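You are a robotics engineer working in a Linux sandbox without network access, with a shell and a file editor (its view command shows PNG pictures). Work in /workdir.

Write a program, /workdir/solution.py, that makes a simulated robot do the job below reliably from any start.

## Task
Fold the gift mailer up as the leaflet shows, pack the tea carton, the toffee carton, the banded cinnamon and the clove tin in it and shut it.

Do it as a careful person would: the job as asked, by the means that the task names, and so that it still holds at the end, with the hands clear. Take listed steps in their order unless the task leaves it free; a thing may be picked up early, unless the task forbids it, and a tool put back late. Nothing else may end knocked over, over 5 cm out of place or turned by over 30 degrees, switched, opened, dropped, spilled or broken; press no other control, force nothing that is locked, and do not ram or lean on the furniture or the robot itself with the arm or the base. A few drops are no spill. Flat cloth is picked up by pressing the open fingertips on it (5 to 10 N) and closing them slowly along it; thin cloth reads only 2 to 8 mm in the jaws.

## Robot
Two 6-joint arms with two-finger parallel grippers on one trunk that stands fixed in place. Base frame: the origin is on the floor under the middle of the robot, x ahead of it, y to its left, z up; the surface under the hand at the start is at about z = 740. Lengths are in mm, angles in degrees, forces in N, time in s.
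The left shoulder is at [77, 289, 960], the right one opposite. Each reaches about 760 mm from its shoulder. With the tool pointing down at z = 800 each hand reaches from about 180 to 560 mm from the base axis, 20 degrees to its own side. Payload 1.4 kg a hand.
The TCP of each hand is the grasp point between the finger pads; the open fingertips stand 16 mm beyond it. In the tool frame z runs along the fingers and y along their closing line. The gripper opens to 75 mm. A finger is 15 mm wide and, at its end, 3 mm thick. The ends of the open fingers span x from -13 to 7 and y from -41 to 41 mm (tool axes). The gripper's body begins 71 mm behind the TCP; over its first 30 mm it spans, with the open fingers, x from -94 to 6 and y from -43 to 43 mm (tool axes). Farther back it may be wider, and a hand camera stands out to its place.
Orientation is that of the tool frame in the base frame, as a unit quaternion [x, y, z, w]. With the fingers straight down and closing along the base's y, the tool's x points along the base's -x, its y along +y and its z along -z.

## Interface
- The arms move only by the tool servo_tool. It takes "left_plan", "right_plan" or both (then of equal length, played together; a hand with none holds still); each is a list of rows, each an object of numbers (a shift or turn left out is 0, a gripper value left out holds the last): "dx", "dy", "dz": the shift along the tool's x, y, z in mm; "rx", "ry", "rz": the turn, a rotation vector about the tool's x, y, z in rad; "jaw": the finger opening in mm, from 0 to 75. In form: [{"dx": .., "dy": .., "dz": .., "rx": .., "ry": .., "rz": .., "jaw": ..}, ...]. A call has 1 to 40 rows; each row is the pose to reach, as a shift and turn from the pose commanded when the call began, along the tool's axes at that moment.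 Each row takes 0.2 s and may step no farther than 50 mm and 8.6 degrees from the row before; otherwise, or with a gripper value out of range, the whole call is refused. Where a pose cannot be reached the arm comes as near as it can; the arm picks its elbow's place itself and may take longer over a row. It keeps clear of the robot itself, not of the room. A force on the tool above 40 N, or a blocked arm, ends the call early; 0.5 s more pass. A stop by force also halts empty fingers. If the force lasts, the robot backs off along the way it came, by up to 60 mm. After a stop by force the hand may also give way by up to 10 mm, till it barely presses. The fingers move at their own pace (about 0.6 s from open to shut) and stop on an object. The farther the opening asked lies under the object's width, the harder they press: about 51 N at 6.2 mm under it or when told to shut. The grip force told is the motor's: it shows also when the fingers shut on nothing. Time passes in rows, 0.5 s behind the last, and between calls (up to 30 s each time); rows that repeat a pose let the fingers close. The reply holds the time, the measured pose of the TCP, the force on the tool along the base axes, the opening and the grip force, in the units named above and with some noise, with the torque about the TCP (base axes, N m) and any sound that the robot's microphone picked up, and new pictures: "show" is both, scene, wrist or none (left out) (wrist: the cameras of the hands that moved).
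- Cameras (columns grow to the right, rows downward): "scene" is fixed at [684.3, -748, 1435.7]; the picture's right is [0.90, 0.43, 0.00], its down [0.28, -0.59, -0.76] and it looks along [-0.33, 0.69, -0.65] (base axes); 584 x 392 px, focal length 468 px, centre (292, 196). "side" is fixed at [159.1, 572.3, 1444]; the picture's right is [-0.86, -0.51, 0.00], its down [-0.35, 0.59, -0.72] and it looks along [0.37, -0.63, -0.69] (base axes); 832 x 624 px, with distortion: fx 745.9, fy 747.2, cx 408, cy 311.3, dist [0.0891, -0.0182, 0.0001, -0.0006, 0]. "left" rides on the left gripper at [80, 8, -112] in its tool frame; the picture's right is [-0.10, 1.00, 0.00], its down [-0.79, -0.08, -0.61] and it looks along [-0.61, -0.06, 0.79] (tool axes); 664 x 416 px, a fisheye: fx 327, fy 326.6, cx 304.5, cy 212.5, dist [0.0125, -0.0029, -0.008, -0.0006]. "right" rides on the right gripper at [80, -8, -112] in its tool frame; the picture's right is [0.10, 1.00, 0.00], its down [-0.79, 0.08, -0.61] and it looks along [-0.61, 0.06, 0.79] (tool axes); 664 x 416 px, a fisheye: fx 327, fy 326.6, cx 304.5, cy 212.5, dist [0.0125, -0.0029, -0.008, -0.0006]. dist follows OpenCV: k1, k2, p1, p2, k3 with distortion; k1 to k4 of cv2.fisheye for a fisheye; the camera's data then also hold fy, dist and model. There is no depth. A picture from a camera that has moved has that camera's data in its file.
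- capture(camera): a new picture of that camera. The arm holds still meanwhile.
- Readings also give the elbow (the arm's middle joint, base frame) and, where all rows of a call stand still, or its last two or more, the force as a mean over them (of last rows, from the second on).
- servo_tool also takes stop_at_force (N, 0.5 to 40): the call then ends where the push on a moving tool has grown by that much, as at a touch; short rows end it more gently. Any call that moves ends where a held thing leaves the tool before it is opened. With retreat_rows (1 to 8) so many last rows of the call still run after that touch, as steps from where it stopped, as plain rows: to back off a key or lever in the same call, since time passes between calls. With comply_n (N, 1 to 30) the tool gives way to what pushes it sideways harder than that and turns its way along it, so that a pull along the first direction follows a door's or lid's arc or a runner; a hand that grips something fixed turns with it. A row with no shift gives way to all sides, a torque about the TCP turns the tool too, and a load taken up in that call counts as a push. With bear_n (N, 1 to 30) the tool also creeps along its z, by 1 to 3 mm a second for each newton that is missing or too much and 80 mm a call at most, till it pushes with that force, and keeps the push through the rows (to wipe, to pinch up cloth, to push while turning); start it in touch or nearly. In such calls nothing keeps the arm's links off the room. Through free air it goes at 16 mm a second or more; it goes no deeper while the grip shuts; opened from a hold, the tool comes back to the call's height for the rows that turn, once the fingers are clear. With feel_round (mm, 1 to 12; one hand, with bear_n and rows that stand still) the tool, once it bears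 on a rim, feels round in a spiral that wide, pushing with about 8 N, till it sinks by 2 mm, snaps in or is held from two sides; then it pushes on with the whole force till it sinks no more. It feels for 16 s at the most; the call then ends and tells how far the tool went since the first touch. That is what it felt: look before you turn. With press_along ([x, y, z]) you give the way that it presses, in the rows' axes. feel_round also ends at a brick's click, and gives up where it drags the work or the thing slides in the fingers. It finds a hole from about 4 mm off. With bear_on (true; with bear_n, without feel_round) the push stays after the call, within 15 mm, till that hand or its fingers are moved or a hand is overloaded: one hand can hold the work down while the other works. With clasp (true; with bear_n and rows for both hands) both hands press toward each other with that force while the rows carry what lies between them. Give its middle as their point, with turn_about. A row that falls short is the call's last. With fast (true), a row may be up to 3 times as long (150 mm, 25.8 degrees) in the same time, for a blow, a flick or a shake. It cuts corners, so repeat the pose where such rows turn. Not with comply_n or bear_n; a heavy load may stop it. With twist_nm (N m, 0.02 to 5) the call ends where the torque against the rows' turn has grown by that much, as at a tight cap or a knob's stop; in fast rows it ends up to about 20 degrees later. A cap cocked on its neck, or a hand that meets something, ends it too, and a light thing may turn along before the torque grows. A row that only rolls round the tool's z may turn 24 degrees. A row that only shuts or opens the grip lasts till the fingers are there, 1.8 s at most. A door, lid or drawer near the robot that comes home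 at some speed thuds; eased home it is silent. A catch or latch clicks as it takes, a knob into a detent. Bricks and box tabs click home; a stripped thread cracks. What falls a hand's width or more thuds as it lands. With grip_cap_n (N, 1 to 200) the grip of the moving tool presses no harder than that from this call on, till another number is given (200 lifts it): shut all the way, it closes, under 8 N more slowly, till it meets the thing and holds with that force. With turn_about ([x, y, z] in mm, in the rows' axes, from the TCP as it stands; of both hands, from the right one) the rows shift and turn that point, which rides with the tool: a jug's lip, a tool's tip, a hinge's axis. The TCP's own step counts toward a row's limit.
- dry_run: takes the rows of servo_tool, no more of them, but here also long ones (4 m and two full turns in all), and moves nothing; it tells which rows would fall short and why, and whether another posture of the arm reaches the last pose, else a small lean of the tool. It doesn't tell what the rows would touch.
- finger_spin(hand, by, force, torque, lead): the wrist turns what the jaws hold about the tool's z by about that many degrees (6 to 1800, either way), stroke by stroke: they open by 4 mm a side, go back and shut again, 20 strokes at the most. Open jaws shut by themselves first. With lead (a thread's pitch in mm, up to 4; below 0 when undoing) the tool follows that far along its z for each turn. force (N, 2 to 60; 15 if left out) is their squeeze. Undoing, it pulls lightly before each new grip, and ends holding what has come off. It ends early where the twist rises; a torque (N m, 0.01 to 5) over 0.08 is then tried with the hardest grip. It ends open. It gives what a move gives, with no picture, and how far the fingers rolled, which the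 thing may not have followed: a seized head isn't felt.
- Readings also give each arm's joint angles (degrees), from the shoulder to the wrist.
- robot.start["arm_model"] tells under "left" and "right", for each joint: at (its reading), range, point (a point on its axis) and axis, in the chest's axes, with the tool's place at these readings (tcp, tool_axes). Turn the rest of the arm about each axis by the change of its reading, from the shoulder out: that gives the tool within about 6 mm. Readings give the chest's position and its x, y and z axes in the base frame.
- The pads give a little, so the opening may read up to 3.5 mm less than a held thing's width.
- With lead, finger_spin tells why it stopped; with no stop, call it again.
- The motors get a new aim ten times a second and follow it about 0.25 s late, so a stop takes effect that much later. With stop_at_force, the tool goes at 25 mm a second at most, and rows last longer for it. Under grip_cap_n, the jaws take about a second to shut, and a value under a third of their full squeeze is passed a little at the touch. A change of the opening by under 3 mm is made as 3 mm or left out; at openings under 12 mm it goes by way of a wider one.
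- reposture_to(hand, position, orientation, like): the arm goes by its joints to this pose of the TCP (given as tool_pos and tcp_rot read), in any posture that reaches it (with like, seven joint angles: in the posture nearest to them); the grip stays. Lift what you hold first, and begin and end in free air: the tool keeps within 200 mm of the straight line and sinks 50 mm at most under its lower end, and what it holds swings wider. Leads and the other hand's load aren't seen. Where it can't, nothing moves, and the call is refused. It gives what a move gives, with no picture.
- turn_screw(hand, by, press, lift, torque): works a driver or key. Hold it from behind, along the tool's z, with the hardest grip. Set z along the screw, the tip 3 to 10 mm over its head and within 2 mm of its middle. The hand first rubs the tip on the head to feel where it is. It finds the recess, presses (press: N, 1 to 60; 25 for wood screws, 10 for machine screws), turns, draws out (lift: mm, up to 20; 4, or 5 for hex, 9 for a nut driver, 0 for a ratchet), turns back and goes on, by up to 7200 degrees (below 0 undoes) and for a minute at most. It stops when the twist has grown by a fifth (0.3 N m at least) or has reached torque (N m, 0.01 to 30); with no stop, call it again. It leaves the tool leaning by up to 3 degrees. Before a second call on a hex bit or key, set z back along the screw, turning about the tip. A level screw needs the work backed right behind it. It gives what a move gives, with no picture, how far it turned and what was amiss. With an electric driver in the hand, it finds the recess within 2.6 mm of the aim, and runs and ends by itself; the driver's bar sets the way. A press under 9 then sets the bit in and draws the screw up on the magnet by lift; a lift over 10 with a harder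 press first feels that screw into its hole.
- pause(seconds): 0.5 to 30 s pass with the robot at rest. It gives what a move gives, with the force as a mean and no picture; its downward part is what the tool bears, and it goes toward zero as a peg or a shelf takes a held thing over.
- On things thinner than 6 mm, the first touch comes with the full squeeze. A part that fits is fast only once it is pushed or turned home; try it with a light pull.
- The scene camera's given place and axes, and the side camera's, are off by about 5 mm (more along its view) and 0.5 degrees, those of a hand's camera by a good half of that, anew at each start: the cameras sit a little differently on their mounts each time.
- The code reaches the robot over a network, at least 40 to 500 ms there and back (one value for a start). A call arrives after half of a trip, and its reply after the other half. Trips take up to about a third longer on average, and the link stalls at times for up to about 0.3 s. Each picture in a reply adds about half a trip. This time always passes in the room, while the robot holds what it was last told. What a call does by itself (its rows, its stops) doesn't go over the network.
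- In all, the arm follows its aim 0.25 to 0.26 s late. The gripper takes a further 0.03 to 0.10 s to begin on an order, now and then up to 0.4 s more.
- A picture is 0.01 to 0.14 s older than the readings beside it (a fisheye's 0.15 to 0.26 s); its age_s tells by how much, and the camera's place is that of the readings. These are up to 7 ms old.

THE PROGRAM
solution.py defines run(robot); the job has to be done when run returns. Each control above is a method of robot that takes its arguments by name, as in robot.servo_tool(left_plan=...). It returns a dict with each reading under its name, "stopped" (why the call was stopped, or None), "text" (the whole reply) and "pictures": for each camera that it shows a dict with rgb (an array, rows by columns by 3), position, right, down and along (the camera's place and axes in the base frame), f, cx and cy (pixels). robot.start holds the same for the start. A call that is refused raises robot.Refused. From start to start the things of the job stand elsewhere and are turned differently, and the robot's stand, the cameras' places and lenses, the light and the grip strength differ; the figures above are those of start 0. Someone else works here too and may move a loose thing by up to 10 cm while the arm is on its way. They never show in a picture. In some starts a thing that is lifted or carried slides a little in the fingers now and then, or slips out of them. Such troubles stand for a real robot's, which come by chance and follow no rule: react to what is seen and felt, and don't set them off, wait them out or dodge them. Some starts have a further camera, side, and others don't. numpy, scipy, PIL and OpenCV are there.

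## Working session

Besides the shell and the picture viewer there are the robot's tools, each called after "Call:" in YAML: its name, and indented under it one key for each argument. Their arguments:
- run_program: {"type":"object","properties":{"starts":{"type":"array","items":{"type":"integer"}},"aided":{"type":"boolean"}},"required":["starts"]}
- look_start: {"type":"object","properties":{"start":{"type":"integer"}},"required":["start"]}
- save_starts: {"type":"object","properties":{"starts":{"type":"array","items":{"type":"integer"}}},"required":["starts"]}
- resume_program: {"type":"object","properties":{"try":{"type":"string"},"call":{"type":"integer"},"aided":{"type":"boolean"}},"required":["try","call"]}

Start 0 reads:
clock: 0.0
left_tool_pos: [322.0, 99.5, 953.3]
left_tcp_rot: [0.001, 1.0, 0.002, 0.007]
left_force: [0.4, -0.1, 0.8]
left_moment: [-0.03, -0.03, 0.01]
left_grip_width: 75.0
left_grasp_force: 0.1
left_joint angles: [33.5, 20.3, 0.0, 86.6, 72.6, 90.6, 33.5]
left_elbow: [153.1, 238.1, 1208.1]
right_tool_pos: [318.6, -233.3, 994.5]
right_tcp_rot: [0.0, 1.0, 0.007, 0.004]
right_force: [0.5, -0.3, 0.0]
right_moment: [0.02, -0.02, 0.02]
right_grip_width: 75.0
right_grasp_force: 0.2
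right_joint angles: [12.1, 7.7, 0.0, 93.1, 78.6, 89.3, 12.0]
right_elbow: [114.0, -287.9, 1222.1]
chest position: [-0.1, -0.1, 960.0]
chest axes: [[1.0, 0.0, 0.0], [0.0, 1.0, 0.0], [0.0, 0.0, 1.0]]
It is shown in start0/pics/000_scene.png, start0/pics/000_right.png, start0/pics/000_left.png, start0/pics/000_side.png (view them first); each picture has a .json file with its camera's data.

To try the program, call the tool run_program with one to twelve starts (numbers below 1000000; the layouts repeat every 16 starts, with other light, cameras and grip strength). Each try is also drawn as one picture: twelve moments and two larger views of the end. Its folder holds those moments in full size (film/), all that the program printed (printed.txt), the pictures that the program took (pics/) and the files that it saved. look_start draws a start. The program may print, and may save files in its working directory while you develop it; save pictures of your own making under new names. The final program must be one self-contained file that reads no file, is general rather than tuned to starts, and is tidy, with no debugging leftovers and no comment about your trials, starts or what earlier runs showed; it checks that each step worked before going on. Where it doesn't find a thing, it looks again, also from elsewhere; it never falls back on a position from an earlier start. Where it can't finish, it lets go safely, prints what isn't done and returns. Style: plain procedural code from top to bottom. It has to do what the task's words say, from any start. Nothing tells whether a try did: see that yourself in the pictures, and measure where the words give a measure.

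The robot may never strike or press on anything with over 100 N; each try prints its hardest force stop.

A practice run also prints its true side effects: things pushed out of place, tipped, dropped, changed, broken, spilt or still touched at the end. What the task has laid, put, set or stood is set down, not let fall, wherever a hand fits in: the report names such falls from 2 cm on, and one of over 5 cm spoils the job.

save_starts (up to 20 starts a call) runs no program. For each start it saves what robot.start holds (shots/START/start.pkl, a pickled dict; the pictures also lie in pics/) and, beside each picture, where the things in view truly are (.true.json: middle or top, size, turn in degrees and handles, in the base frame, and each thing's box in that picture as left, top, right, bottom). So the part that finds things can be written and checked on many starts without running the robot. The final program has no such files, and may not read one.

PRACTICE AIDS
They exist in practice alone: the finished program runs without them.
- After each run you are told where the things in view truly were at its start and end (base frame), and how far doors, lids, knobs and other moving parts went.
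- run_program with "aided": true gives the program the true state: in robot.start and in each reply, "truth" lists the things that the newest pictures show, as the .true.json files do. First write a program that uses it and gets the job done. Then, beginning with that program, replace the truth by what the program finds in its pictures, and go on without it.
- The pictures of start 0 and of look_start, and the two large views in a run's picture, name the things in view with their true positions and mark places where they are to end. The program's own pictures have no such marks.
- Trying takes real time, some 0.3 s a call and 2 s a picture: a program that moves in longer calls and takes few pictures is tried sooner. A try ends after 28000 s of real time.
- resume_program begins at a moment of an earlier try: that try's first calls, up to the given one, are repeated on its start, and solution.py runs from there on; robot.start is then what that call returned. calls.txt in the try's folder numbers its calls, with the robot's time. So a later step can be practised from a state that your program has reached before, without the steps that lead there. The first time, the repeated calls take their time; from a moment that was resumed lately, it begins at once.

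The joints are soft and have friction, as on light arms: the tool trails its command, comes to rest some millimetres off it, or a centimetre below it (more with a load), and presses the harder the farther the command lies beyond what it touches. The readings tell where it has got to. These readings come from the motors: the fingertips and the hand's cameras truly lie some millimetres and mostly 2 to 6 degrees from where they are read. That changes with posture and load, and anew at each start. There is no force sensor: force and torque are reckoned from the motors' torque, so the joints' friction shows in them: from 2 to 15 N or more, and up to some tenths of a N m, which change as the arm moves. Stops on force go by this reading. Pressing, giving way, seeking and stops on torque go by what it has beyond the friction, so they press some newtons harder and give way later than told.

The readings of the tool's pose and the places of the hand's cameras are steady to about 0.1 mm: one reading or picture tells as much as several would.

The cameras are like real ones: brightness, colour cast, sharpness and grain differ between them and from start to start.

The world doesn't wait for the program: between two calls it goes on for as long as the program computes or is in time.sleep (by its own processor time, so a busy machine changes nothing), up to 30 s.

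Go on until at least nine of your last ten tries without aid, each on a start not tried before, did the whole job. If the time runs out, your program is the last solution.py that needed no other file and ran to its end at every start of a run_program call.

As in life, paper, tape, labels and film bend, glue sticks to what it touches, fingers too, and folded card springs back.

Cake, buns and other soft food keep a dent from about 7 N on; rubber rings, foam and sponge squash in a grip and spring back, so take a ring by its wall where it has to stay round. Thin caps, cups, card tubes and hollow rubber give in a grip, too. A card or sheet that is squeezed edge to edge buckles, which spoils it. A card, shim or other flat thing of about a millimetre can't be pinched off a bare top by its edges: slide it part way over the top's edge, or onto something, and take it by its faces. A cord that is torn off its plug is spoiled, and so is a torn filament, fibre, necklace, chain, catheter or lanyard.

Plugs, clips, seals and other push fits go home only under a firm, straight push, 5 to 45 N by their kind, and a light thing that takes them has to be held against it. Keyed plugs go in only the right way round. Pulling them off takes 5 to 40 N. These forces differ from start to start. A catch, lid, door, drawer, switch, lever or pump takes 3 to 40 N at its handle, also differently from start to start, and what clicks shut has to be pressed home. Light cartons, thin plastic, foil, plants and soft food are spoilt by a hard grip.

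```bash
cd /workdir; ls -laR . | head -60; nproc; free -g; python3 -V; python3 -c "import cv2, scipy, numpy; print(cv2.__version__, scipy.__version__, numpy.__version__)"; for f in start0/pics/*.json; do echo $f; cat $f; echo; done
```

```text
.:
total 16
drwxr-xr-x  4 agent agent 4096 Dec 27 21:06 .
drwxr-xr-x 22 root  root  4096 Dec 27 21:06 ..
drwxr-xr-x  2 agent agent 4096 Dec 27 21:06 pics
drwxr-xr-x  3 agent agent 4096 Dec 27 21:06 start0

./pics:
total 8
drwxr-xr-x 2 agent agent 4096 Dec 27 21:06 .
drwxr-xr-x 4 agent agent 4096 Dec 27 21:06 ..

./start0:
total 12
drwxr-xr-x 3 agent agent 4096 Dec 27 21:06 .
drwxr-xr-x 4 agent agent 4096 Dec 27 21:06 ..
drwxr-xr-x 2 agent agent 4096 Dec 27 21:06 pics

./start0/pics:
total 1804
drwxr-xr-x 2 agent agent   4096 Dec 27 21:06 .
drwxr-xr-x 3 agent agent   4096 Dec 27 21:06 ..
-rw-r--r-- 1 agent agent    272 Jan  1  1970 000_left.json
-rw-r--r-- 1 agent agent 397614 Jan  1  1970 000_left.png
-rw-r--r-- 1 agent agent    274 Jan  1  1970 000_right.json
-rw-r--r-- 1 agent agent 360866 Jan  1  1970 000_right.png
-rw-r--r-- 1 agent agent    196 Jan  1  1970 000_scene.json
-rw-r--r-- 1 agent agent 334374 Jan  1  1970 000_scene.png
-rw-r--r-- 1 agent agent    275 Jan  1  1970 000_side.json
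-rw-r--r-- 1 agent agent 718764 Jan  1  1970 000_side.png
2
               total        used        free      shared  buff/cache   available
Mem:               3           0           3           0           0           3
Swap:              0           0           0
Python 3.13.15
4.12.0 1.16.1 2.3.5
start0/pics/000_left.json
{"position": [239.8, 105.2, 1064.4], "right": [0.0994, 0.995, 0.0066], "down": [0.7778, -0.0818, 0.6233], "along": [0.6207, -0.0568, -0.782], "f": 327.0, "cx": 304.5, "cy": 212.5, "fy": 326.6, "dist": [0.0125, -0.0029, -0.008, -0.0006], "model": "fisheye", "age_s": 0.238}
start0/pics/000_right.json
{"position": [237.5, -243.9, 1103.9], "right": [-0.0971, 0.9952, 0.0147], "down": [0.7815, 0.0672, 0.6202], "along": [0.6162, 0.0717, -0.7843], "f": 327.0, "cx": 304.5, "cy": 212.5, "fy": 326.6, "dist": [0.0125, -0.0029, -0.008, -0.0006], "model": "fisheye", "age_s": 0.223}
start0/pics/000_scene.json
{"position": [684.3, -748.0, 1435.7], "right": [0.9021, 0.4316, 0.0], "down": [0.2807, -0.5866, -0.7597], "along": [-0.3279, 0.6853, -0.6503], "f": 467.6, "cx": 292.0, "cy": 196.0, "age_s": 0.107}
start0/pics/000_side.json
{"position": [159.1, 572.3, 1444.0], "right": [-0.8622, -0.5066, 0.0], "down": [-0.3489, 0.5938, -0.725], "along": [0.3673, -0.6251, -0.6887], "f": 745.9, "cx": 408.0, "cy": 311.3, "fy": 747.2, "dist": [0.0891, -0.0182, 0.0001, -0.0006, 0], "model": "radial", "age_s": 0.084}
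```

View /workdir/start0/pics/000_scene.png

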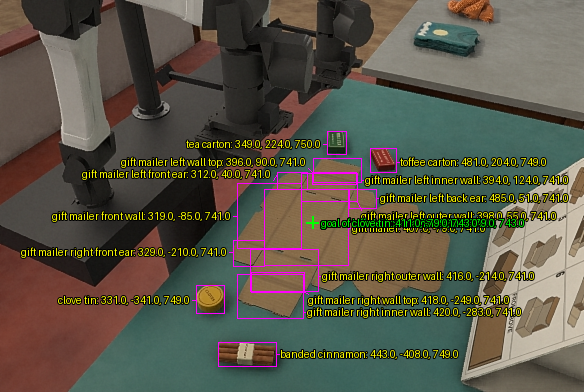

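View /workdir/start0/pics/000_side.png

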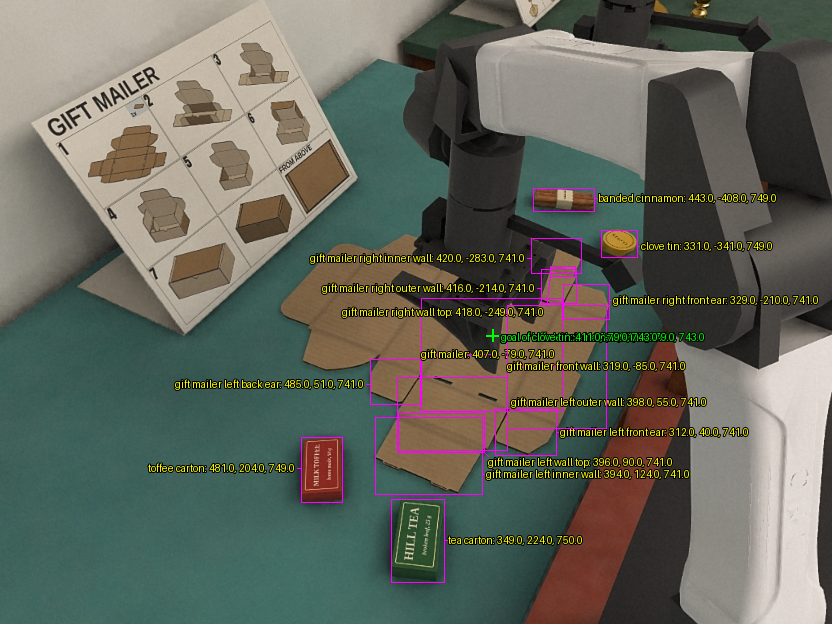

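View /workdir/start0/pics/000_left.png

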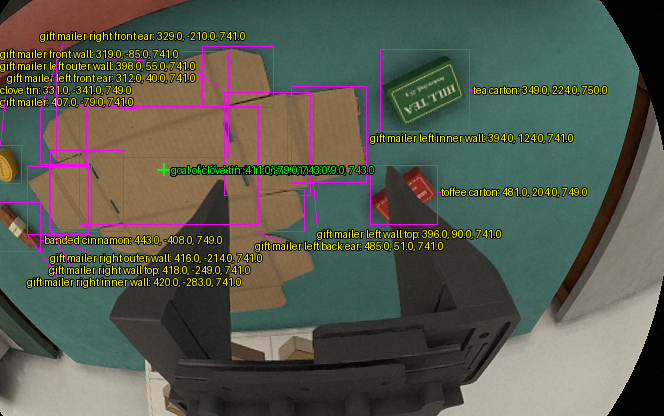

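View /workdir/start0/pics/000_right.png

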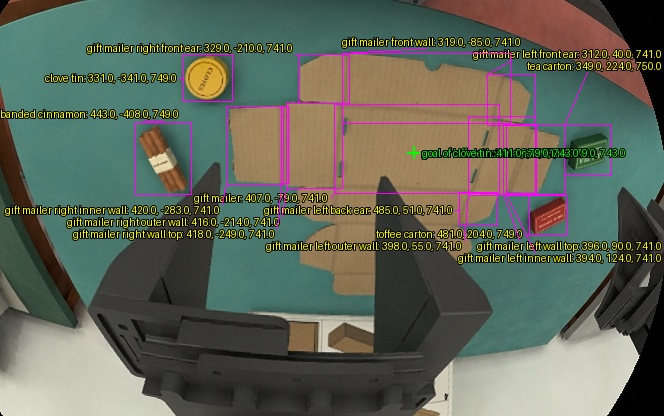

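Call:
save_starts:
  starts: [0,1,2,3,4,5,6,7,8,9,10,11,12,13,14,15]

```text
shots/0: start.pkl, pics/000_scene.true.json, pics/000_right.true.json, pics/000_left.true.json, pics/000_side.true.json
shots/1: start.pkl, pics/000_scene.true.json, pics/000_right.true.json, pics/000_left.true.json, pics/000_side.true.json
shots/2: start.pkl, pics/000_scene.true.json, pics/000_right.true.json, pics/000_left.true.json, pics/000_side.true.json
shots/3: start.pkl, pics/000_scene.true.json, pics/000_right.true.json, pics/000_left.true.json, pics/000_side.true.json
shots/4: start.pkl, pics/000_scene.true.json, pics/000_right.true.json, pics/000_left.true.json, pics/000_side.true.json
shots/5: start.pkl, pics/000_scene.true.json, pics/000_right.true.json, pics/000_left.true.json, pics/000_side.true.json
shots/6: start.pkl, pics/000_scene.true.json, pics/000_right.true.json, pics/000_left.true.json, pics/000_side.true.json
shots/7: start.pkl, pics/000_scene.true.json, pics/000_right.true.json, pics/000_left.true.json, pics/000_side.true.json
shots/8: start.pkl, pics/000_scene.true.json, pics/000_right.true.json, pics/000_left.true.json, pics/000_side.true.json
shots/9: start.pkl, pics/000_scene.true.json, pics/000_right.true.json, pics/000_left.true.json, pics/000_side.true.json
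shots/10: start.pkl, pics/000_scene.true.json, pics/000_right.true.json, pics/000_left.true.json, pics/000_side.true.json
shots/11: start.pkl, pics/000_scene.true.json, pics/000_right.true.json, pics/000_left.true.json, pics/000_side.true.json
shots/12: start.pkl, pics/000_scene.true.json, pics/000_right.true.json, pics/000_left.true.json, pics/000_side.true.json
shots/13: start.pkl, pics/000_scene.true.json, pics/000_right.true.json, pics/000_left.true.json, pics/000_side.true.json
shots/14: start.pkl, pics/000_scene.true.json, pics/000_right.true.json, pics/000_left.true.json, pics/000_side.true.json
shots/15: start.pkl, pics/000_scene.true.json, pics/000_right.true.json, pics/000_left.true.json, pics/000_side.true.json
```

```bash
cd /workdir; ls -la shots/0 shots/0/pics; cat shots/0/pics/000_right.true.json; echo; python3 -c "
import pickle
s=pickle.load(open('shots/0/start.pkl','rb'))
for k,v in s.items():
    if k=='pictures':
        for c,p in v.items(): print(c,{a:(b if a!='rgb' else b.shape) for a,b in p.items()})
    else: print(k,':',v)
"
```

```text
shots/0:
total 3828
drwxr-xr-x  3 agent agent    4096 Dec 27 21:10 .
drwxr-xr-x 18 agent agent    4096 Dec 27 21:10 ..
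drwxr-xr-x  2 agent agent    4096 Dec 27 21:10 pics
-rw-r--r--  1 agent agent 3906953 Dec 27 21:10 start.pkl

shots/0/pics:
total 1804
drwxr-xr-x 2 agent agent   4096 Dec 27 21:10 .
drwxr-xr-x 3 agent agent   4096 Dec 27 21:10 ..
-rw-r--r-- 1 agent agent    272 Jan  1  1970 000_left.json
-rw-r--r-- 1 agent agent 393273 Jan  1  1970 000_left.png
-rw-r--r-- 1 agent agent   3316 Jan  1  1970 000_left.true.json
-rw-r--r-- 1 agent agent    274 Jan  1  1970 000_right.json
-rw-r--r-- 1 agent agent 350598 Jan  1  1970 000_right.png
-rw-r--r-- 1 agent agent   3330 Jan  1  1970 000_right.true.json
-rw-r--r-- 1 agent agent    196 Jan  1  1970 000_scene.json
-rw-r--r-- 1 agent agent 324402 Jan  1  1970 000_scene.png
-rw-r--r-- 1 agent agent   3334 Jan  1  1970 000_scene.true.json
-rw-r--r-- 1 agent agent    275 Jan  1  1970 000_side.json
-rw-r--r-- 1 agent agent 727793 Jan  1  1970 000_side.png
-rw-r--r-- 1 agent agent   3334 Jan  1  1970 000_side.true.json
{"time_s": 0.0, "things": [{"name": "gift mailer", "centre": [407.0, -79.0, 741.0], "size": [206.0, 113.0, 3.0], "yaw": -86.0, "tilt": 0, "foot_top_z": [740.0, 743.0], "box": [334, 104, 499, 193]}, {"name": "tea carton", "centre": [349.0, 224.0, 750.0], "size": [75.0, 45.0, 20.0], "yaw": -67.0, "tilt": 0, "foot_top_z": [740.0, 760.0], "box": [564, 125, 611, 175]}, {"name": "gift mailer inside", "top": [411.0, -79.0, 743.0], "size": [162.0, 86.0], "yaw": -86.0}, {"name": "toffee carton", "centre": [481.0, 204.0, 749.0], "size": [70.0, 42.0, 18.0], "yaw": -55.0, "tilt": 0, "foot_top_z": [740.0, 758.0], "box": [529, 195, 566, 235]}, {"name": "banded cinnamon", "centre": [443.0, -408.0, 749.0], "size": [90.0, 28.0, 19.0], "yaw": 21.0, "tilt": 0, "foot_top_z": [740.0, 759.0], "box": [135, 122, 191, 194]}, {"name": "clove tin", "centre":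 [331.0, -341.0, 749.0], "size": [48.0, 48.0, 19.0], "yaw": -28.0, "tilt": 0, "foot_top_z": [740.0, 759.0], "box": [183, 54, 232, 101]}, {"name": "gift mailer left front ear", "centre": [312.0, 40.0, 741.0], "handles": [[315.0, 59.0, 741.0]], "moves": "turns", "axis": [1.0, 0.06, 0.0], "pivot": [312.0, 15.0, 741.0], "now": -0.0, "shut_open": [90.0, 0.0], "box": [487, 74, 535, 125]}, {"name": "gift mailer left wall top", "centre": [396.0, 90.0, 741.0], "moves": "turns", "axis": [1.0, 0.06, 0.0], "pivot": [396.0, 87.0, 741.0], "now": 0.0, "shut_open": [90.0, 0.0], "box": [503, 124, 536, 193]}, {"name": "gift mailer left inner wall", "centre": [394.0, 124.0, 741.0], "handles": [[392.0, 148.0, 741.0]], "moves": "turns", "axis": [1.0, 0.06, 0.0], "pivot": [396.0, 93.0, 741.0], "now": 0.0, "shut_open": [90.0, 0.0], "box": [506, 124, 564, 194]}, {"name": "gift mailer left outer wall", "centre": [398.0, 55.0, 741.0], "moves": "turns", "axis": [1.0, 0.06, 0.0], "pivot": [400.0, 24.0, 741.0], "now": -0.0, "shut_open": [90.0, 0.0], "box": [468, 116, 535, 195]}, {"name": "gift mailer right front ear", "centre": [329.0, -210.0, 741.0], "handles": [[334.0, -229.0, 741.0]], "moves": "turns", "axis": [-1.0, -0.06, 0.0], "pivot": [325.0, -185.0, 741.0], "now": -0.0, "shut_open": [90.0, 0.0], "box": [299, 54, 349, 103]}, {"name": "gift mailer left back ear", "centre": [485.0, 51.0, 741.0], "handles": [[480.0, 70.0, 741.0]], "moves": "turns", "axis": [1.0, 0.06, 0.0], "pivot": [489.0, 26.0, 741.0], "now": 0.0, "shut_open": [90.0, 0.0], "box": [459, 192, 497, 225]}, {"name": "gift mailer right outer wall", "centre": [416.0, -214.0, 741.0], "moves": "turns", "axis": [-1.0, -0.06, 0.0], "pivot": [414.0, -182.0, 741.0], "now": -0.0, "shut_open": [90.0, 0.0], "box": [286, 103, 342, 188]}, {"name":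 "gift mailer right wall top", "centre": [418.0, -249.0, 741.0], "moves": "turns", "axis": [-1.0, -0.06, 0.0], "pivot": [418.0, -245.0, 741.0], "now": 0.0, "shut_open": [90.0, 0.0], "box": [281, 106, 288, 183]}, {"name": "gift mailer right inner wall", "centre": [420.0, -283.0, 741.0], "handles": [[422.0, -306.0, 741.0]], "moves": "turns", "axis": [-1.0, -0.06, 0.0], "pivot": [418.0, -252.0, 741.0], "now": 0.0, "shut_open": [90.0, 0.0], "box": [226, 106, 283, 184]}, {"name": "gift mailer front wall", "centre": [319.0, -85.0, 741.0], "moves": "turns", "axis": [-0.06, 1.0, 0.0], "pivot": [350.0, -83.0, 741.0], "now": 0.0, "shut_open": [90.0, 0.0], "box": [342, 53, 510, 123]}]}
stopped : None
text : clock: 0.0
left_tool_pos: [322.0, 99.5, 953.3]
left_tcp_rot: [0.001, 1.0, 0.002, 0.007]
left_force: [0.4, -0.1, 0.8]
left_moment: [-0.03, -0.03, 0.01]
left_grip_width: 75.0
left_grasp_force: 0.1
left_joint angles: [33.5, 20.3, 0.0, 86.6, 72.6, 90.6, 33.5]
left_elbow: [153.1, 238.1, 1208.1]
right_tool_pos: [318.6, -233.3, 994.5]
right_tcp_rot: [0.0, 1.0, 0.007, 0.004]
right_force: [0.5, -0.3, 0.0]
right_moment: [0.02, -0.02, 0.02]
right_grip_width: 75.0
right_grasp_force: 0.2
right_joint angles: [12.1, 7.7, 0.0, 93.1, 78.6, 89.3, 12.0]
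right_elbow: [114.0, -287.9, 1222.1]
chest position: [-0.1, -0.1, 960.0]
chest axes: [[1.0, 0.0, 0.0], [0.0, 1.0, 0.0], [0.0, 0.0, 1.0]]
clock : 0.0
left_tool_pos : [322.0, 99.5, 953.3]
left_tcp_rot : [0.001, 1.0, 0.002, 0.007]
left_force : [0.4, -0.1, 0.8]
left_moment : [-0.03, -0.03, 0.01]
left_grip_width : 75.0
left_grasp_force : 0.1
left_joint angles : [33.5, 20.3, 0.0, 86.6, 72.6, 90.6, 33.5]
left_elbow : [153.1, 238.1, 1208.1]
right_tool_pos : [318.6, -233.3, 994.5]
right_tcp_rot : [0.0, 1.0, 0.007, 0.004]
right_force : [0.5, -0.3, 0.0]
right_moment : [0.02, -0.02, 0.02]
right_grip_width : 75.0
right_grasp_force : 0.2
right_joint angles : [12.1, 7.7, 0.0, 93.1, 78.6, 89.3, 12.0]
right_elbow : [114.0, -287.9, 1222.1]
chest position : [-0.1, -0.1, 960.0]
chest axes : [[1.0, 0.0, 0.0], [0.0, 1.0, 0.0], [0.0, 0.0, 1.0]]
scene {'position': array([ 684.3, -748. , 1435.7]), 'right': array([0.9021, 0.4316, 0.    ]), 'down': array([ 0.2807, -0.5866, -0.7597]), 'along': array([-0.3279,  0.6853, -0.6503]), 'f': 467.6, 'cx': 292.0, 'cy': 196.0, 'age_s': 0.107, 'rgb': (392, 584, 3)}
right {'position': array([ 237.5, -243.9, 1103.9]), 'right': array([-0.0971,  0.9952,  0.0147]), 'down': array([0.7815, 0.0672, 0.6202]), 'along': array([ 0.6162,  0.0717, -0.7843]), 'f': 327.0, 'cx': 304.5, 'cy': 212.5, 'fy': 326.6, 'dist': array([ 0.0125, -0.0029, -0.008 , -0.0006]), 'model': 'fisheye', 'age_s': 0.223, 'rgb': (416, 664, 3)}
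left {'position': array([ 239.8,  105.2, 1064.4]), 'right': array([0.0994, 0.995 , 0.0066]), 'down': array([ 0.7778, -0.0818,  0.6233]), 'along': array([ 0.6207, -0.0568, -0.782 ]), 'f': 327.0, 'cx': 304.5, 'cy': 212.5, 'fy': 326.6, 'dist': array([ 0.0125, -0.0029, -0.008 , -0.0006]), 'model': 'fisheye', 'age_s': 0.238, 'rgb': (416, 664, 3)}
side {'position': array([ 159.1,  572.3, 1444. ]), 'right': array([-0.8622, -0.5066,  0.    ]), 'down': array([-0.3489,  0.5938, -0.725 ]), 'along': array([ 0.3673, -0.6251, -0.6887]), 'f': 745.9, 'cx': 408.0, 'cy': 311.3, 'fy': 747.2, 'dist': array([ 0.0891, -0.0182,  0.0001, -0.0006,  0.    ]), 'model': 'radial', 'age_s': 0.084, 'rgb': (624, 832, 3)}
arm_model : {'left': {'at': [33.55, 20.26, 0.0, 86.56, 72.6, 90.65, 33.49], 'range': [[-148.0, 173.0], [-88.0, 118.0], [0.0, 0.0], [2.0, 175.0], [-88.0, 88.0], [2.0, 178.0], [-118.0, 118.0]], 'point': [[60.0, 300.0, -40.9], [76.7, 288.9, 0.0], [76.7, 288.9, 0.0], [152.9, 238.4, 247.7], [362.8, 99.2, 234.2], [396.3, 77.0, 160.6], [363.9, 98.9, 124.9]], 'axis': [[0.0, 0.0, -1.0], [0.5526, 0.8334, 0.0], [0.0, 0.0, 0.0], [0.5526, 0.8334, 0.0], [0.5526, 0.8334, 0.0], [0.8334, -0.5526, 0.0101], [-0.0147, -0.0039, 0.9999]], 'slides': [False, False, False, False, False, False, False], 'tcp': [321.9, 99.5, -6.7], 'tool_axes': [[-0.9999, 0.001, -0.0146], [0.001, 1.0, 0.0039], [0.0147, 0.0039, -0.9999]]}, 'right': {'at': [12.07, 7.66, 0.0, 93.06, 78.61, 89.28, 12.04], 'range': [[-148.0, 173.0], [-88.0, 118.0], [0.0, 0.0], [2.0, 175.0], [-88.0, 88.0], [2.0, 178.0], [-118.0, 118.0]], 'point': [[60.0, -300.0, -40.9], [79.6, -295.8, 0.0], [79.6, -295.8, 0.0], [114.0, -288.4, 261.6], [360.3, -235.7, 275.0], [399.7, -227.3, 201.5], [361.4, -235.1, 165.7]], 'axis': [[0.0, 0.0, 1.0], [-0.2092, 0.9779, 0.0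], [0.0, 0.0, 0.0], [-0.2092, 0.9779, 0.0], [-0.2092, 0.9779, 0.0], [-0.9778, -0.2092, -0.0117], [0.0088, 0.0146, -0.9999]], 'slides': [False, False, False, False, False, False, False], 'tcp': [318.6, -233.2, 34.4], 'tool_axes': [[-1.0, -0.0006, -0.0088], [-0.0008, 0.9999, 0.0146], [0.0088, 0.0146, -0.9999]]}}
```

```bash
cd /workdir; cat > /tmp/a.py <<'E'
import json,pickle,glob
for s in range(16):
    th={}
    for f in glob.glob(f'shots/{s}/pics/*.true.json'):
        for t in json.load(open(f))['things']: th[t['name']]=t
    st=pickle.load(open(f'shots/{s}/start.pkl','rb'))
    print('---',s,list(st['pictures']),st['left_tool_pos'],st['right_tool_pos'],st['chest position'])
    for n in ['gift mailer','gift mailer inside','tea carton','toffee carton','banded cinnamon','clove tin']:
        t=th.get(n)
        if t: print('  ',n,t.get('centre',t.get('top')),t['size'],t['yaw'],t.get('foot_top_z'))
    print('  ',[n for n in th if n not in ['gift mailer','gift mailer inside','tea carton','toffee carton','banded cinnamon','clove tin']] if s<2 else len(th))
E
python3 /tmp/a.py
python3 -c "
import cv2,numpy as np
for cam in ['scene','side','right','left']:
    ims=[cv2.imread(f'shots/{s}/pics/000_{cam}.png') for s in range(16)]
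    ims=[cv2.resize(i,(500,340)) for i in ims]
    cv2.imwrite(f'/tmp/all_{cam}.png',np.vstack([np.hstack(ims[i*4:i*4+4]) for i in range(4)]))
"
```

```text
--- 0 ['scene', 'right', 'left', 'side'] [322.0, 99.5, 953.3] [318.6, -233.3, 994.5] [-0.1, -0.1, 960.0]
   gift mailer [407.0, -79.0, 741.0] [206.0, 113.0, 3.0] -86.0 [740.0, 743.0]
   gift mailer inside [411.0, -79.0, 743.0] [162.0, 86.0] -86.0 None
   tea carton [349.0, 224.0, 750.0] [75.0, 45.0, 20.0] -67.0 [740.0, 760.0]
   toffee carton [481.0, 204.0, 749.0] [70.0, 42.0, 18.0] -55.0 [740.0, 758.0]
   banded cinnamon [443.0, -408.0, 749.0] [90.0, 28.0, 19.0] 21.0 [740.0, 759.0]
   clove tin [331.0, -341.0, 749.0] [48.0, 48.0, 19.0] -28.0 [740.0, 759.0]
   ['gift mailer left front ear', 'gift mailer left wall top', 'gift mailer left inner wall', 'gift mailer left outer wall', 'gift mailer right front ear', 'gift mailer left back ear', 'gift mailer right outer wall', 'gift mailer right wall top', 'gift mailer right inner wall', 'gift mailer front wall']
--- 1 ['scene', 'right', 'left', 'side'] [304.3, 389.4, 949.2] [363.8, -371.7, 951.6] [0.0, -0.2, 960.1]
   gift mailer [431.0, -209.0, 741.0] [206.0, 113.0, 3.0] -68.0 [740.0, 743.0]
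   gift mailer inside [435.0, -208.0, 743.0] [162.0, 86.0] -68.0 None
   tea carton [558.0, 156.0, 750.0] [75.0, 45.0, 20.0] 133.0 [740.0, 760.0]
   toffee carton [676.0, 64.0, 749.0] [70.0, 42.0, 18.0] -121.0 [740.0, 758.0]
   banded cinnamon [613.0, -562.0, 749.0] [90.0, 28.0, 19.0] -70.0 [740.0, 759.0]
   clove tin [661.0, -360.0, 749.0] [48.0, 48.0, 19.0] 131.0 [740.0, 759.0]
   ['gift mailer right front ear', 'gift mailer right outer wall', 'gift mailer front wall', 'gift mailer right wall top', 'gift mailer right inner wall', 'gift mailer right back ear', 'gift mailer back wall', 'gift mailer left front ear', 'gift mailer left outer wall', 'gift mailer right lid wing']
--- 2 ['scene', 'right', 'left', 'side'] [350.9, 186.1, 953.3] [324.7, -82.8, 953.5] [-0.0, -0.0, 959.9]
   gift mailer [384.0, 66.0, 741.0] [206.0, 113.0, 3.0] -122.0 [740.0, 743.0]
   gift mailer inside [387.0, 64.0, 743.0] [162.0, 86.0] -122.0 None
   tea carton [286.0, 285.0, 750.0] [75.0, 45.0, 20.0] 60.0 [740.0, 760.0]
   toffee carton [575.0, 330.0, 749.0] [70.0, 42.0, 18.0] 11.0 [740.0, 758.0]
   banded cinnamon [357.0, -393.0, 749.0] [90.0, 28.0, 19.0] 93.0 [740.0, 759.0]
   clove tin [326.0, -230.0, 749.0] [48.0, 48.0, 19.0] -151.0 [740.0, 759.0]
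   16
--- 3 ['scene', 'right', 'left', 'side'] [272.7, 44.4, 952.5] [355.9, -259.4, 974.9] [0.0, -0.0, 960.0]
   gift mailer [444.0, -171.0, 741.0] [206.0, 113.0, 3.0] -156.0 [740.0, 743.0]
   gift mailer inside [445.0, -175.0, 743.0] [162.0, 86.0] -156.0 None
   tea carton [413.0, 346.0, 750.0] [75.0, 45.0, 20.0] 39.0 [740.0, 760.0]
   toffee carton [295.0, 170.0, 749.0] [70.0, 42.0, 18.0] 19.0 [740.0, 758.0]
   banded cinnamon [297.0, -472.0, 749.0] [90.0, 28.0, 19.0] 49.0 [740.0, 759.0]
   clove tin [294.0, -359.0, 749.0] [48.0, 48.0, 19.0] 86.0 [740.0, 759.0]
   16
--- 4 ['scene', 'right', 'left', 'side'] [342.2, 186.6, 953.7] [306.7, -130.7, 975.6] [-0.1, -0.2, 959.9]
   gift mailer [456.0, -7.0, 741.0] [206.0, 113.0, 3.0] -88.0 [740.0, 743.0]
   gift mailer inside [460.0, -7.0, 743.0] [162.0, 86.0] -88.0 None
   tea carton [565.0, 373.0, 750.0] [75.0, 45.0, 20.0] 68.0 [740.0, 760.0]
   toffee carton [311.0, 275.0, 749.0] [70.0, 42.0, 18.0] 109.0 [740.0, 758.0]
   banded cinnamon [339.0, -291.0, 749.0] [90.0, 28.0, 19.0] 128.0 [740.0, 759.0]
   clove tin [448.0, -308.0, 749.0] [48.0, 48.0, 19.0] 89.0 [740.0, 759.0]
   16
--- 5 ['scene', 'right', 'left', 'side'] [310.9, 127.7, 952.0] [308.1, -133.3, 994.1] [-0.0, -0.0, 959.9]
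   gift mailer [356.0, -14.0, 741.0] [206.0, 113.0, 3.0] -59.0 [740.0, 743.0]
   gift mailer inside [359.0, -12.0, 743.0] [162.0, 86.0] -59.0 None
   tea carton [345.0, 368.0, 750.0] [75.0, 45.0, 20.0] -62.0 [740.0, 760.0]
   toffee carton [510.0, 261.0, 749.0] [70.0, 42.0, 18.0] 28.0 [740.0, 758.0]
   banded cinnamon [490.0, -255.0, 749.0] [90.0, 28.0, 19.0] 65.0 [740.0, 759.0]
   clove tin [661.0, -160.0, 749.0] [48.0, 48.0, 19.0] -55.0 [740.0, 759.0]
   16
--- 6 ['scene', 'right', 'left', 'side'] [272.0, -27.7, 955.8] [218.3, -614.6, 952.2] [-0.0, 0.1, 960.0]
   gift mailer [573.0, -241.0, 741.0] [206.0, 113.0, 3.0] 106.0 [740.0, 743.0]
   gift mailer inside [569.0, -242.0, 743.0] [162.0, 86.0] 106.0 None
   tea carton [610.0, 124.0, 750.0] [75.0, 45.0, 20.0] 88.0 [740.0, 760.0]
   toffee carton [339.0, 155.0, 749.0] [70.0, 42.0, 18.0] -32.0 [740.0, 758.0]
   banded cinnamon [322.0, -471.0, 749.0] [90.0, 28.0, 19.0] 111.0 [740.0, 759.0]
   clove tin [409.0, -537.0, 749.0] [48.0, 48.0, 19.0] 78.0 [740.0, 759.0]
   16
--- 7 ['scene', 'right', 'left', 'side'] [286.7, 169.6, 1002.3] [256.8, -90.0, 1021.0] [0.1, -0.0, 960.1]
   gift mailer [339.0, 65.0, 741.0] [206.0, 113.0, 3.0] -71.0 [740.0, 743.0]
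   gift mailer inside [343.0, 67.0, 743.0] [162.0, 86.0] -71.0 None
   tea carton [547.0, 317.0, 750.0] [75.0, 45.0, 20.0] -1.0 [740.0, 760.0]
   toffee carton [419.0, 434.0, 749.0] [70.0, 42.0, 18.0] -57.0 [740.0, 758.0]
   banded cinnamon [393.0, -352.0, 749.0] [90.0, 28.0, 19.0] -138.0 [740.0, 759.0]
   clove tin [589.0, -178.0, 749.0] [48.0, 48.0, 19.0] 63.0 [740.0, 759.0]
   16
--- 8 ['scene', 'right', 'left', 'side'] [361.3, 163.4, 953.4] [258.8, -83.0, 1013.3] [-0.1, -0.0, 960.0]
   gift mailer [328.0, -11.0, 741.0] [206.0, 113.0, 3.0] -110.0 [740.0, 743.0]
   gift mailer inside [331.0, -12.0, 743.0] [162.0, 86.0] -110.0 None
   tea carton [238.0, 322.0, 750.0] [75.0, 45.0, 20.0] 132.0 [740.0, 760.0]
   toffee carton [463.0, 426.0, 749.0] [70.0, 42.0, 18.0] 165.0 [740.0, 758.0]
   banded cinnamon [317.0, -309.0, 749.0] [90.0, 28.0, 19.0] 25.0 [740.0, 759.0]
   clove tin [328.0, -389.0, 749.0] [48.0, 48.0, 19.0] -161.0 [740.0, 759.0]
   16
--- 9 ['scene', 'right', 'left', 'side'] [270.9, 52.4, 1007.2] [289.9, -165.9, 992.0] [-0.0, 0.0, 960.1]
   gift mailer [247.0, -82.0, 741.0] [206.0, 113.0, 3.0] -94.0 [740.0, 743.0]
   gift mailer inside [251.0, -82.0, 743.0] [162.0, 86.0] -94.0 None
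   tea carton [313.0, 345.0, 750.0] [75.0, 45.0, 20.0] 81.0 [740.0, 760.0]
   toffee carton [308.0, 219.0, 749.0] [70.0, 42.0, 18.0] 25.0 [740.0, 758.0]
   banded cinnamon [482.0, -303.0, 749.0] [90.0, 28.0, 19.0] -121.0 [740.0, 759.0]
   clove tin [382.0, -392.0, 749.0] [48.0, 48.0, 19.0] -144.0 [740.0, 759.0]
   16
--- 10 ['scene', 'right', 'left', 'side'] [349.5, 490.9, 951.4] [330.4, -215.0, 952.8] [0.0, 0.1, 960.2]
   gift mailer [492.0, -68.0, 741.0] [206.0, 113.0, 3.0] 83.0 [740.0, 743.0]
   gift mailer inside [489.0, -68.0, 743.0] [162.0, 86.0] 83.0 None
   tea carton [439.0, 275.0, 750.0] [75.0, 45.0, 20.0] -55.0 [740.0, 760.0]
   toffee carton [566.0, 339.0, 749.0] [70.0, 42.0, 18.0] 73.0 [740.0, 758.0]
   banded cinnamon [360.0, -338.0, 749.0] [90.0, 28.0, 19.0] 104.0 [740.0, 759.0]
   clove tin [532.0, -465.0, 749.0] [48.0, 48.0, 19.0] -7.0 [740.0, 759.0]
   16
--- 11 ['scene', 'right', 'left', 'side'] [253.4, 478.4, 984.3] [316.3, -111.6, 953.4] [0.0, -0.0, 960.1]
   gift mailer [406.0, 49.0, 741.0] [206.0, 113.0, 3.0] -133.0 [740.0, 743.0]
   gift mailer inside [408.0, 46.0, 743.0] [162.0, 86.0] -133.0 None
   tea carton [333.0, 302.0, 750.0] [75.0, 45.0, 20.0] -142.0 [740.0, 760.0]
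   toffee carton [528.0, 308.0, 749.0] [70.0, 42.0, 18.0] -179.0 [740.0, 758.0]
   banded cinnamon [315.0, -328.0, 749.0] [90.0, 28.0, 19.0] 1.0 [740.0, 759.0]
   clove tin [451.0, -244.0, 749.0] [48.0, 48.0, 19.0] 107.0 [740.0, 759.0]
   16
--- 12 ['scene', 'right', 'left', 'side'] [313.9, 112.6, 953.4] [309.4, -123.6, 952.7] [-0.2, 0.0, 960.0]
   gift mailer [465.0, 66.0, 741.0] [206.0, 113.0, 3.0] -108.0 [740.0, 743.0]
   gift mailer inside [469.0, 65.0, 743.0] [162.0, 86.0] -108.0 None
   tea carton [321.0, 214.0, 750.0] [75.0, 45.0, 20.0] 174.0 [740.0, 760.0]
   toffee carton [457.0, 351.0, 749.0] [70.0, 42.0, 18.0] -58.0 [740.0, 758.0]
   banded cinnamon [714.0, -328.0, 749.0] [90.0, 28.0, 19.0] 122.0 [740.0, 759.0]
   clove tin [404.0, -321.0, 749.0] [48.0, 48.0, 19.0] -129.0 [740.0, 759.0]
   16
--- 13 ['scene', 'right', 'left', 'side'] [312.4, 116.6, 953.8] [298.1, -150.6, 978.8] [-0.2, 0.2, 960.0]
   gift mailer [307.0, -25.0, 741.0] [206.0, 113.0, 3.0] -60.0 [740.0, 743.0]
   gift mailer inside [310.0, -23.0, 743.0] [162.0, 86.0] -60.0 None
   tea carton [235.0, 311.0, 750.0] [75.0, 45.0, 20.0] -104.0 [740.0, 760.0]
   toffee carton [422.0, 292.0, 749.0] [70.0, 42.0, 18.0] -119.0 [740.0, 758.0]
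   banded cinnamon [360.0, -445.0, 749.0] [90.0, 28.0, 19.0] 122.0 [740.0, 759.0]
   clove tin [253.0, -290.0, 749.0] [48.0, 48.0, 19.0] -156.0 [740.0, 759.0]
   16
--- 14 ['scene', 'right', 'left', 'side'] [267.0, 53.9, 953.0] [302.0, -247.7, 972.8] [0.1, 0.1, 960.0]
   gift mailer [425.0, -103.0, 741.0] [206.0, 113.0, 3.0] -110.0 [740.0, 743.0]
   gift mailer inside [429.0, -105.0, 743.0] [162.0, 86.0] -110.0 None
   tea carton [629.0, 51.0, 750.0] [75.0, 45.0, 20.0] -93.0 [740.0, 760.0]
   toffee carton [483.0, 215.0, 749.0] [70.0, 42.0, 18.0] 141.0 [740.0, 758.0]
   banded cinnamon [445.0, -424.0, 749.0] [90.0, 28.0, 19.0] -157.0 [740.0, 759.0]
   clove tin [619.0, -329.0, 749.0] [48.0, 48.0, 19.0] 170.0 [740.0, 759.0]
   16
--- 15 ['scene', 'right', 'left', 'side'] [273.6, 25.6, 954.3] [296.4, -260.2, 1005.3] [-0.1, -0.1, 960.1]
   gift mailer [475.0, -156.0, 741.0] [206.0, 113.0, 3.0] -21.0 [740.0, 743.0]
   gift mailer inside [477.0, -152.0, 743.0] [162.0, 86.0] -21.0 None
   tea carton [421.0, 172.0, 750.0] [75.0, 45.0, 20.0] 80.0 [740.0, 760.0]
   toffee carton [297.0, 303.0, 749.0] [70.0, 42.0, 18.0] 57.0 [740.0, 758.0]
   banded cinnamon [384.0, -386.0, 749.0] [90.0, 28.0, 19.0] -40.0 [740.0, 759.0]
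   clove tin [611.0, -399.0, 749.0] [48.0, 48.0, 19.0] 102.0 [740.0, 759.0]
   16
```

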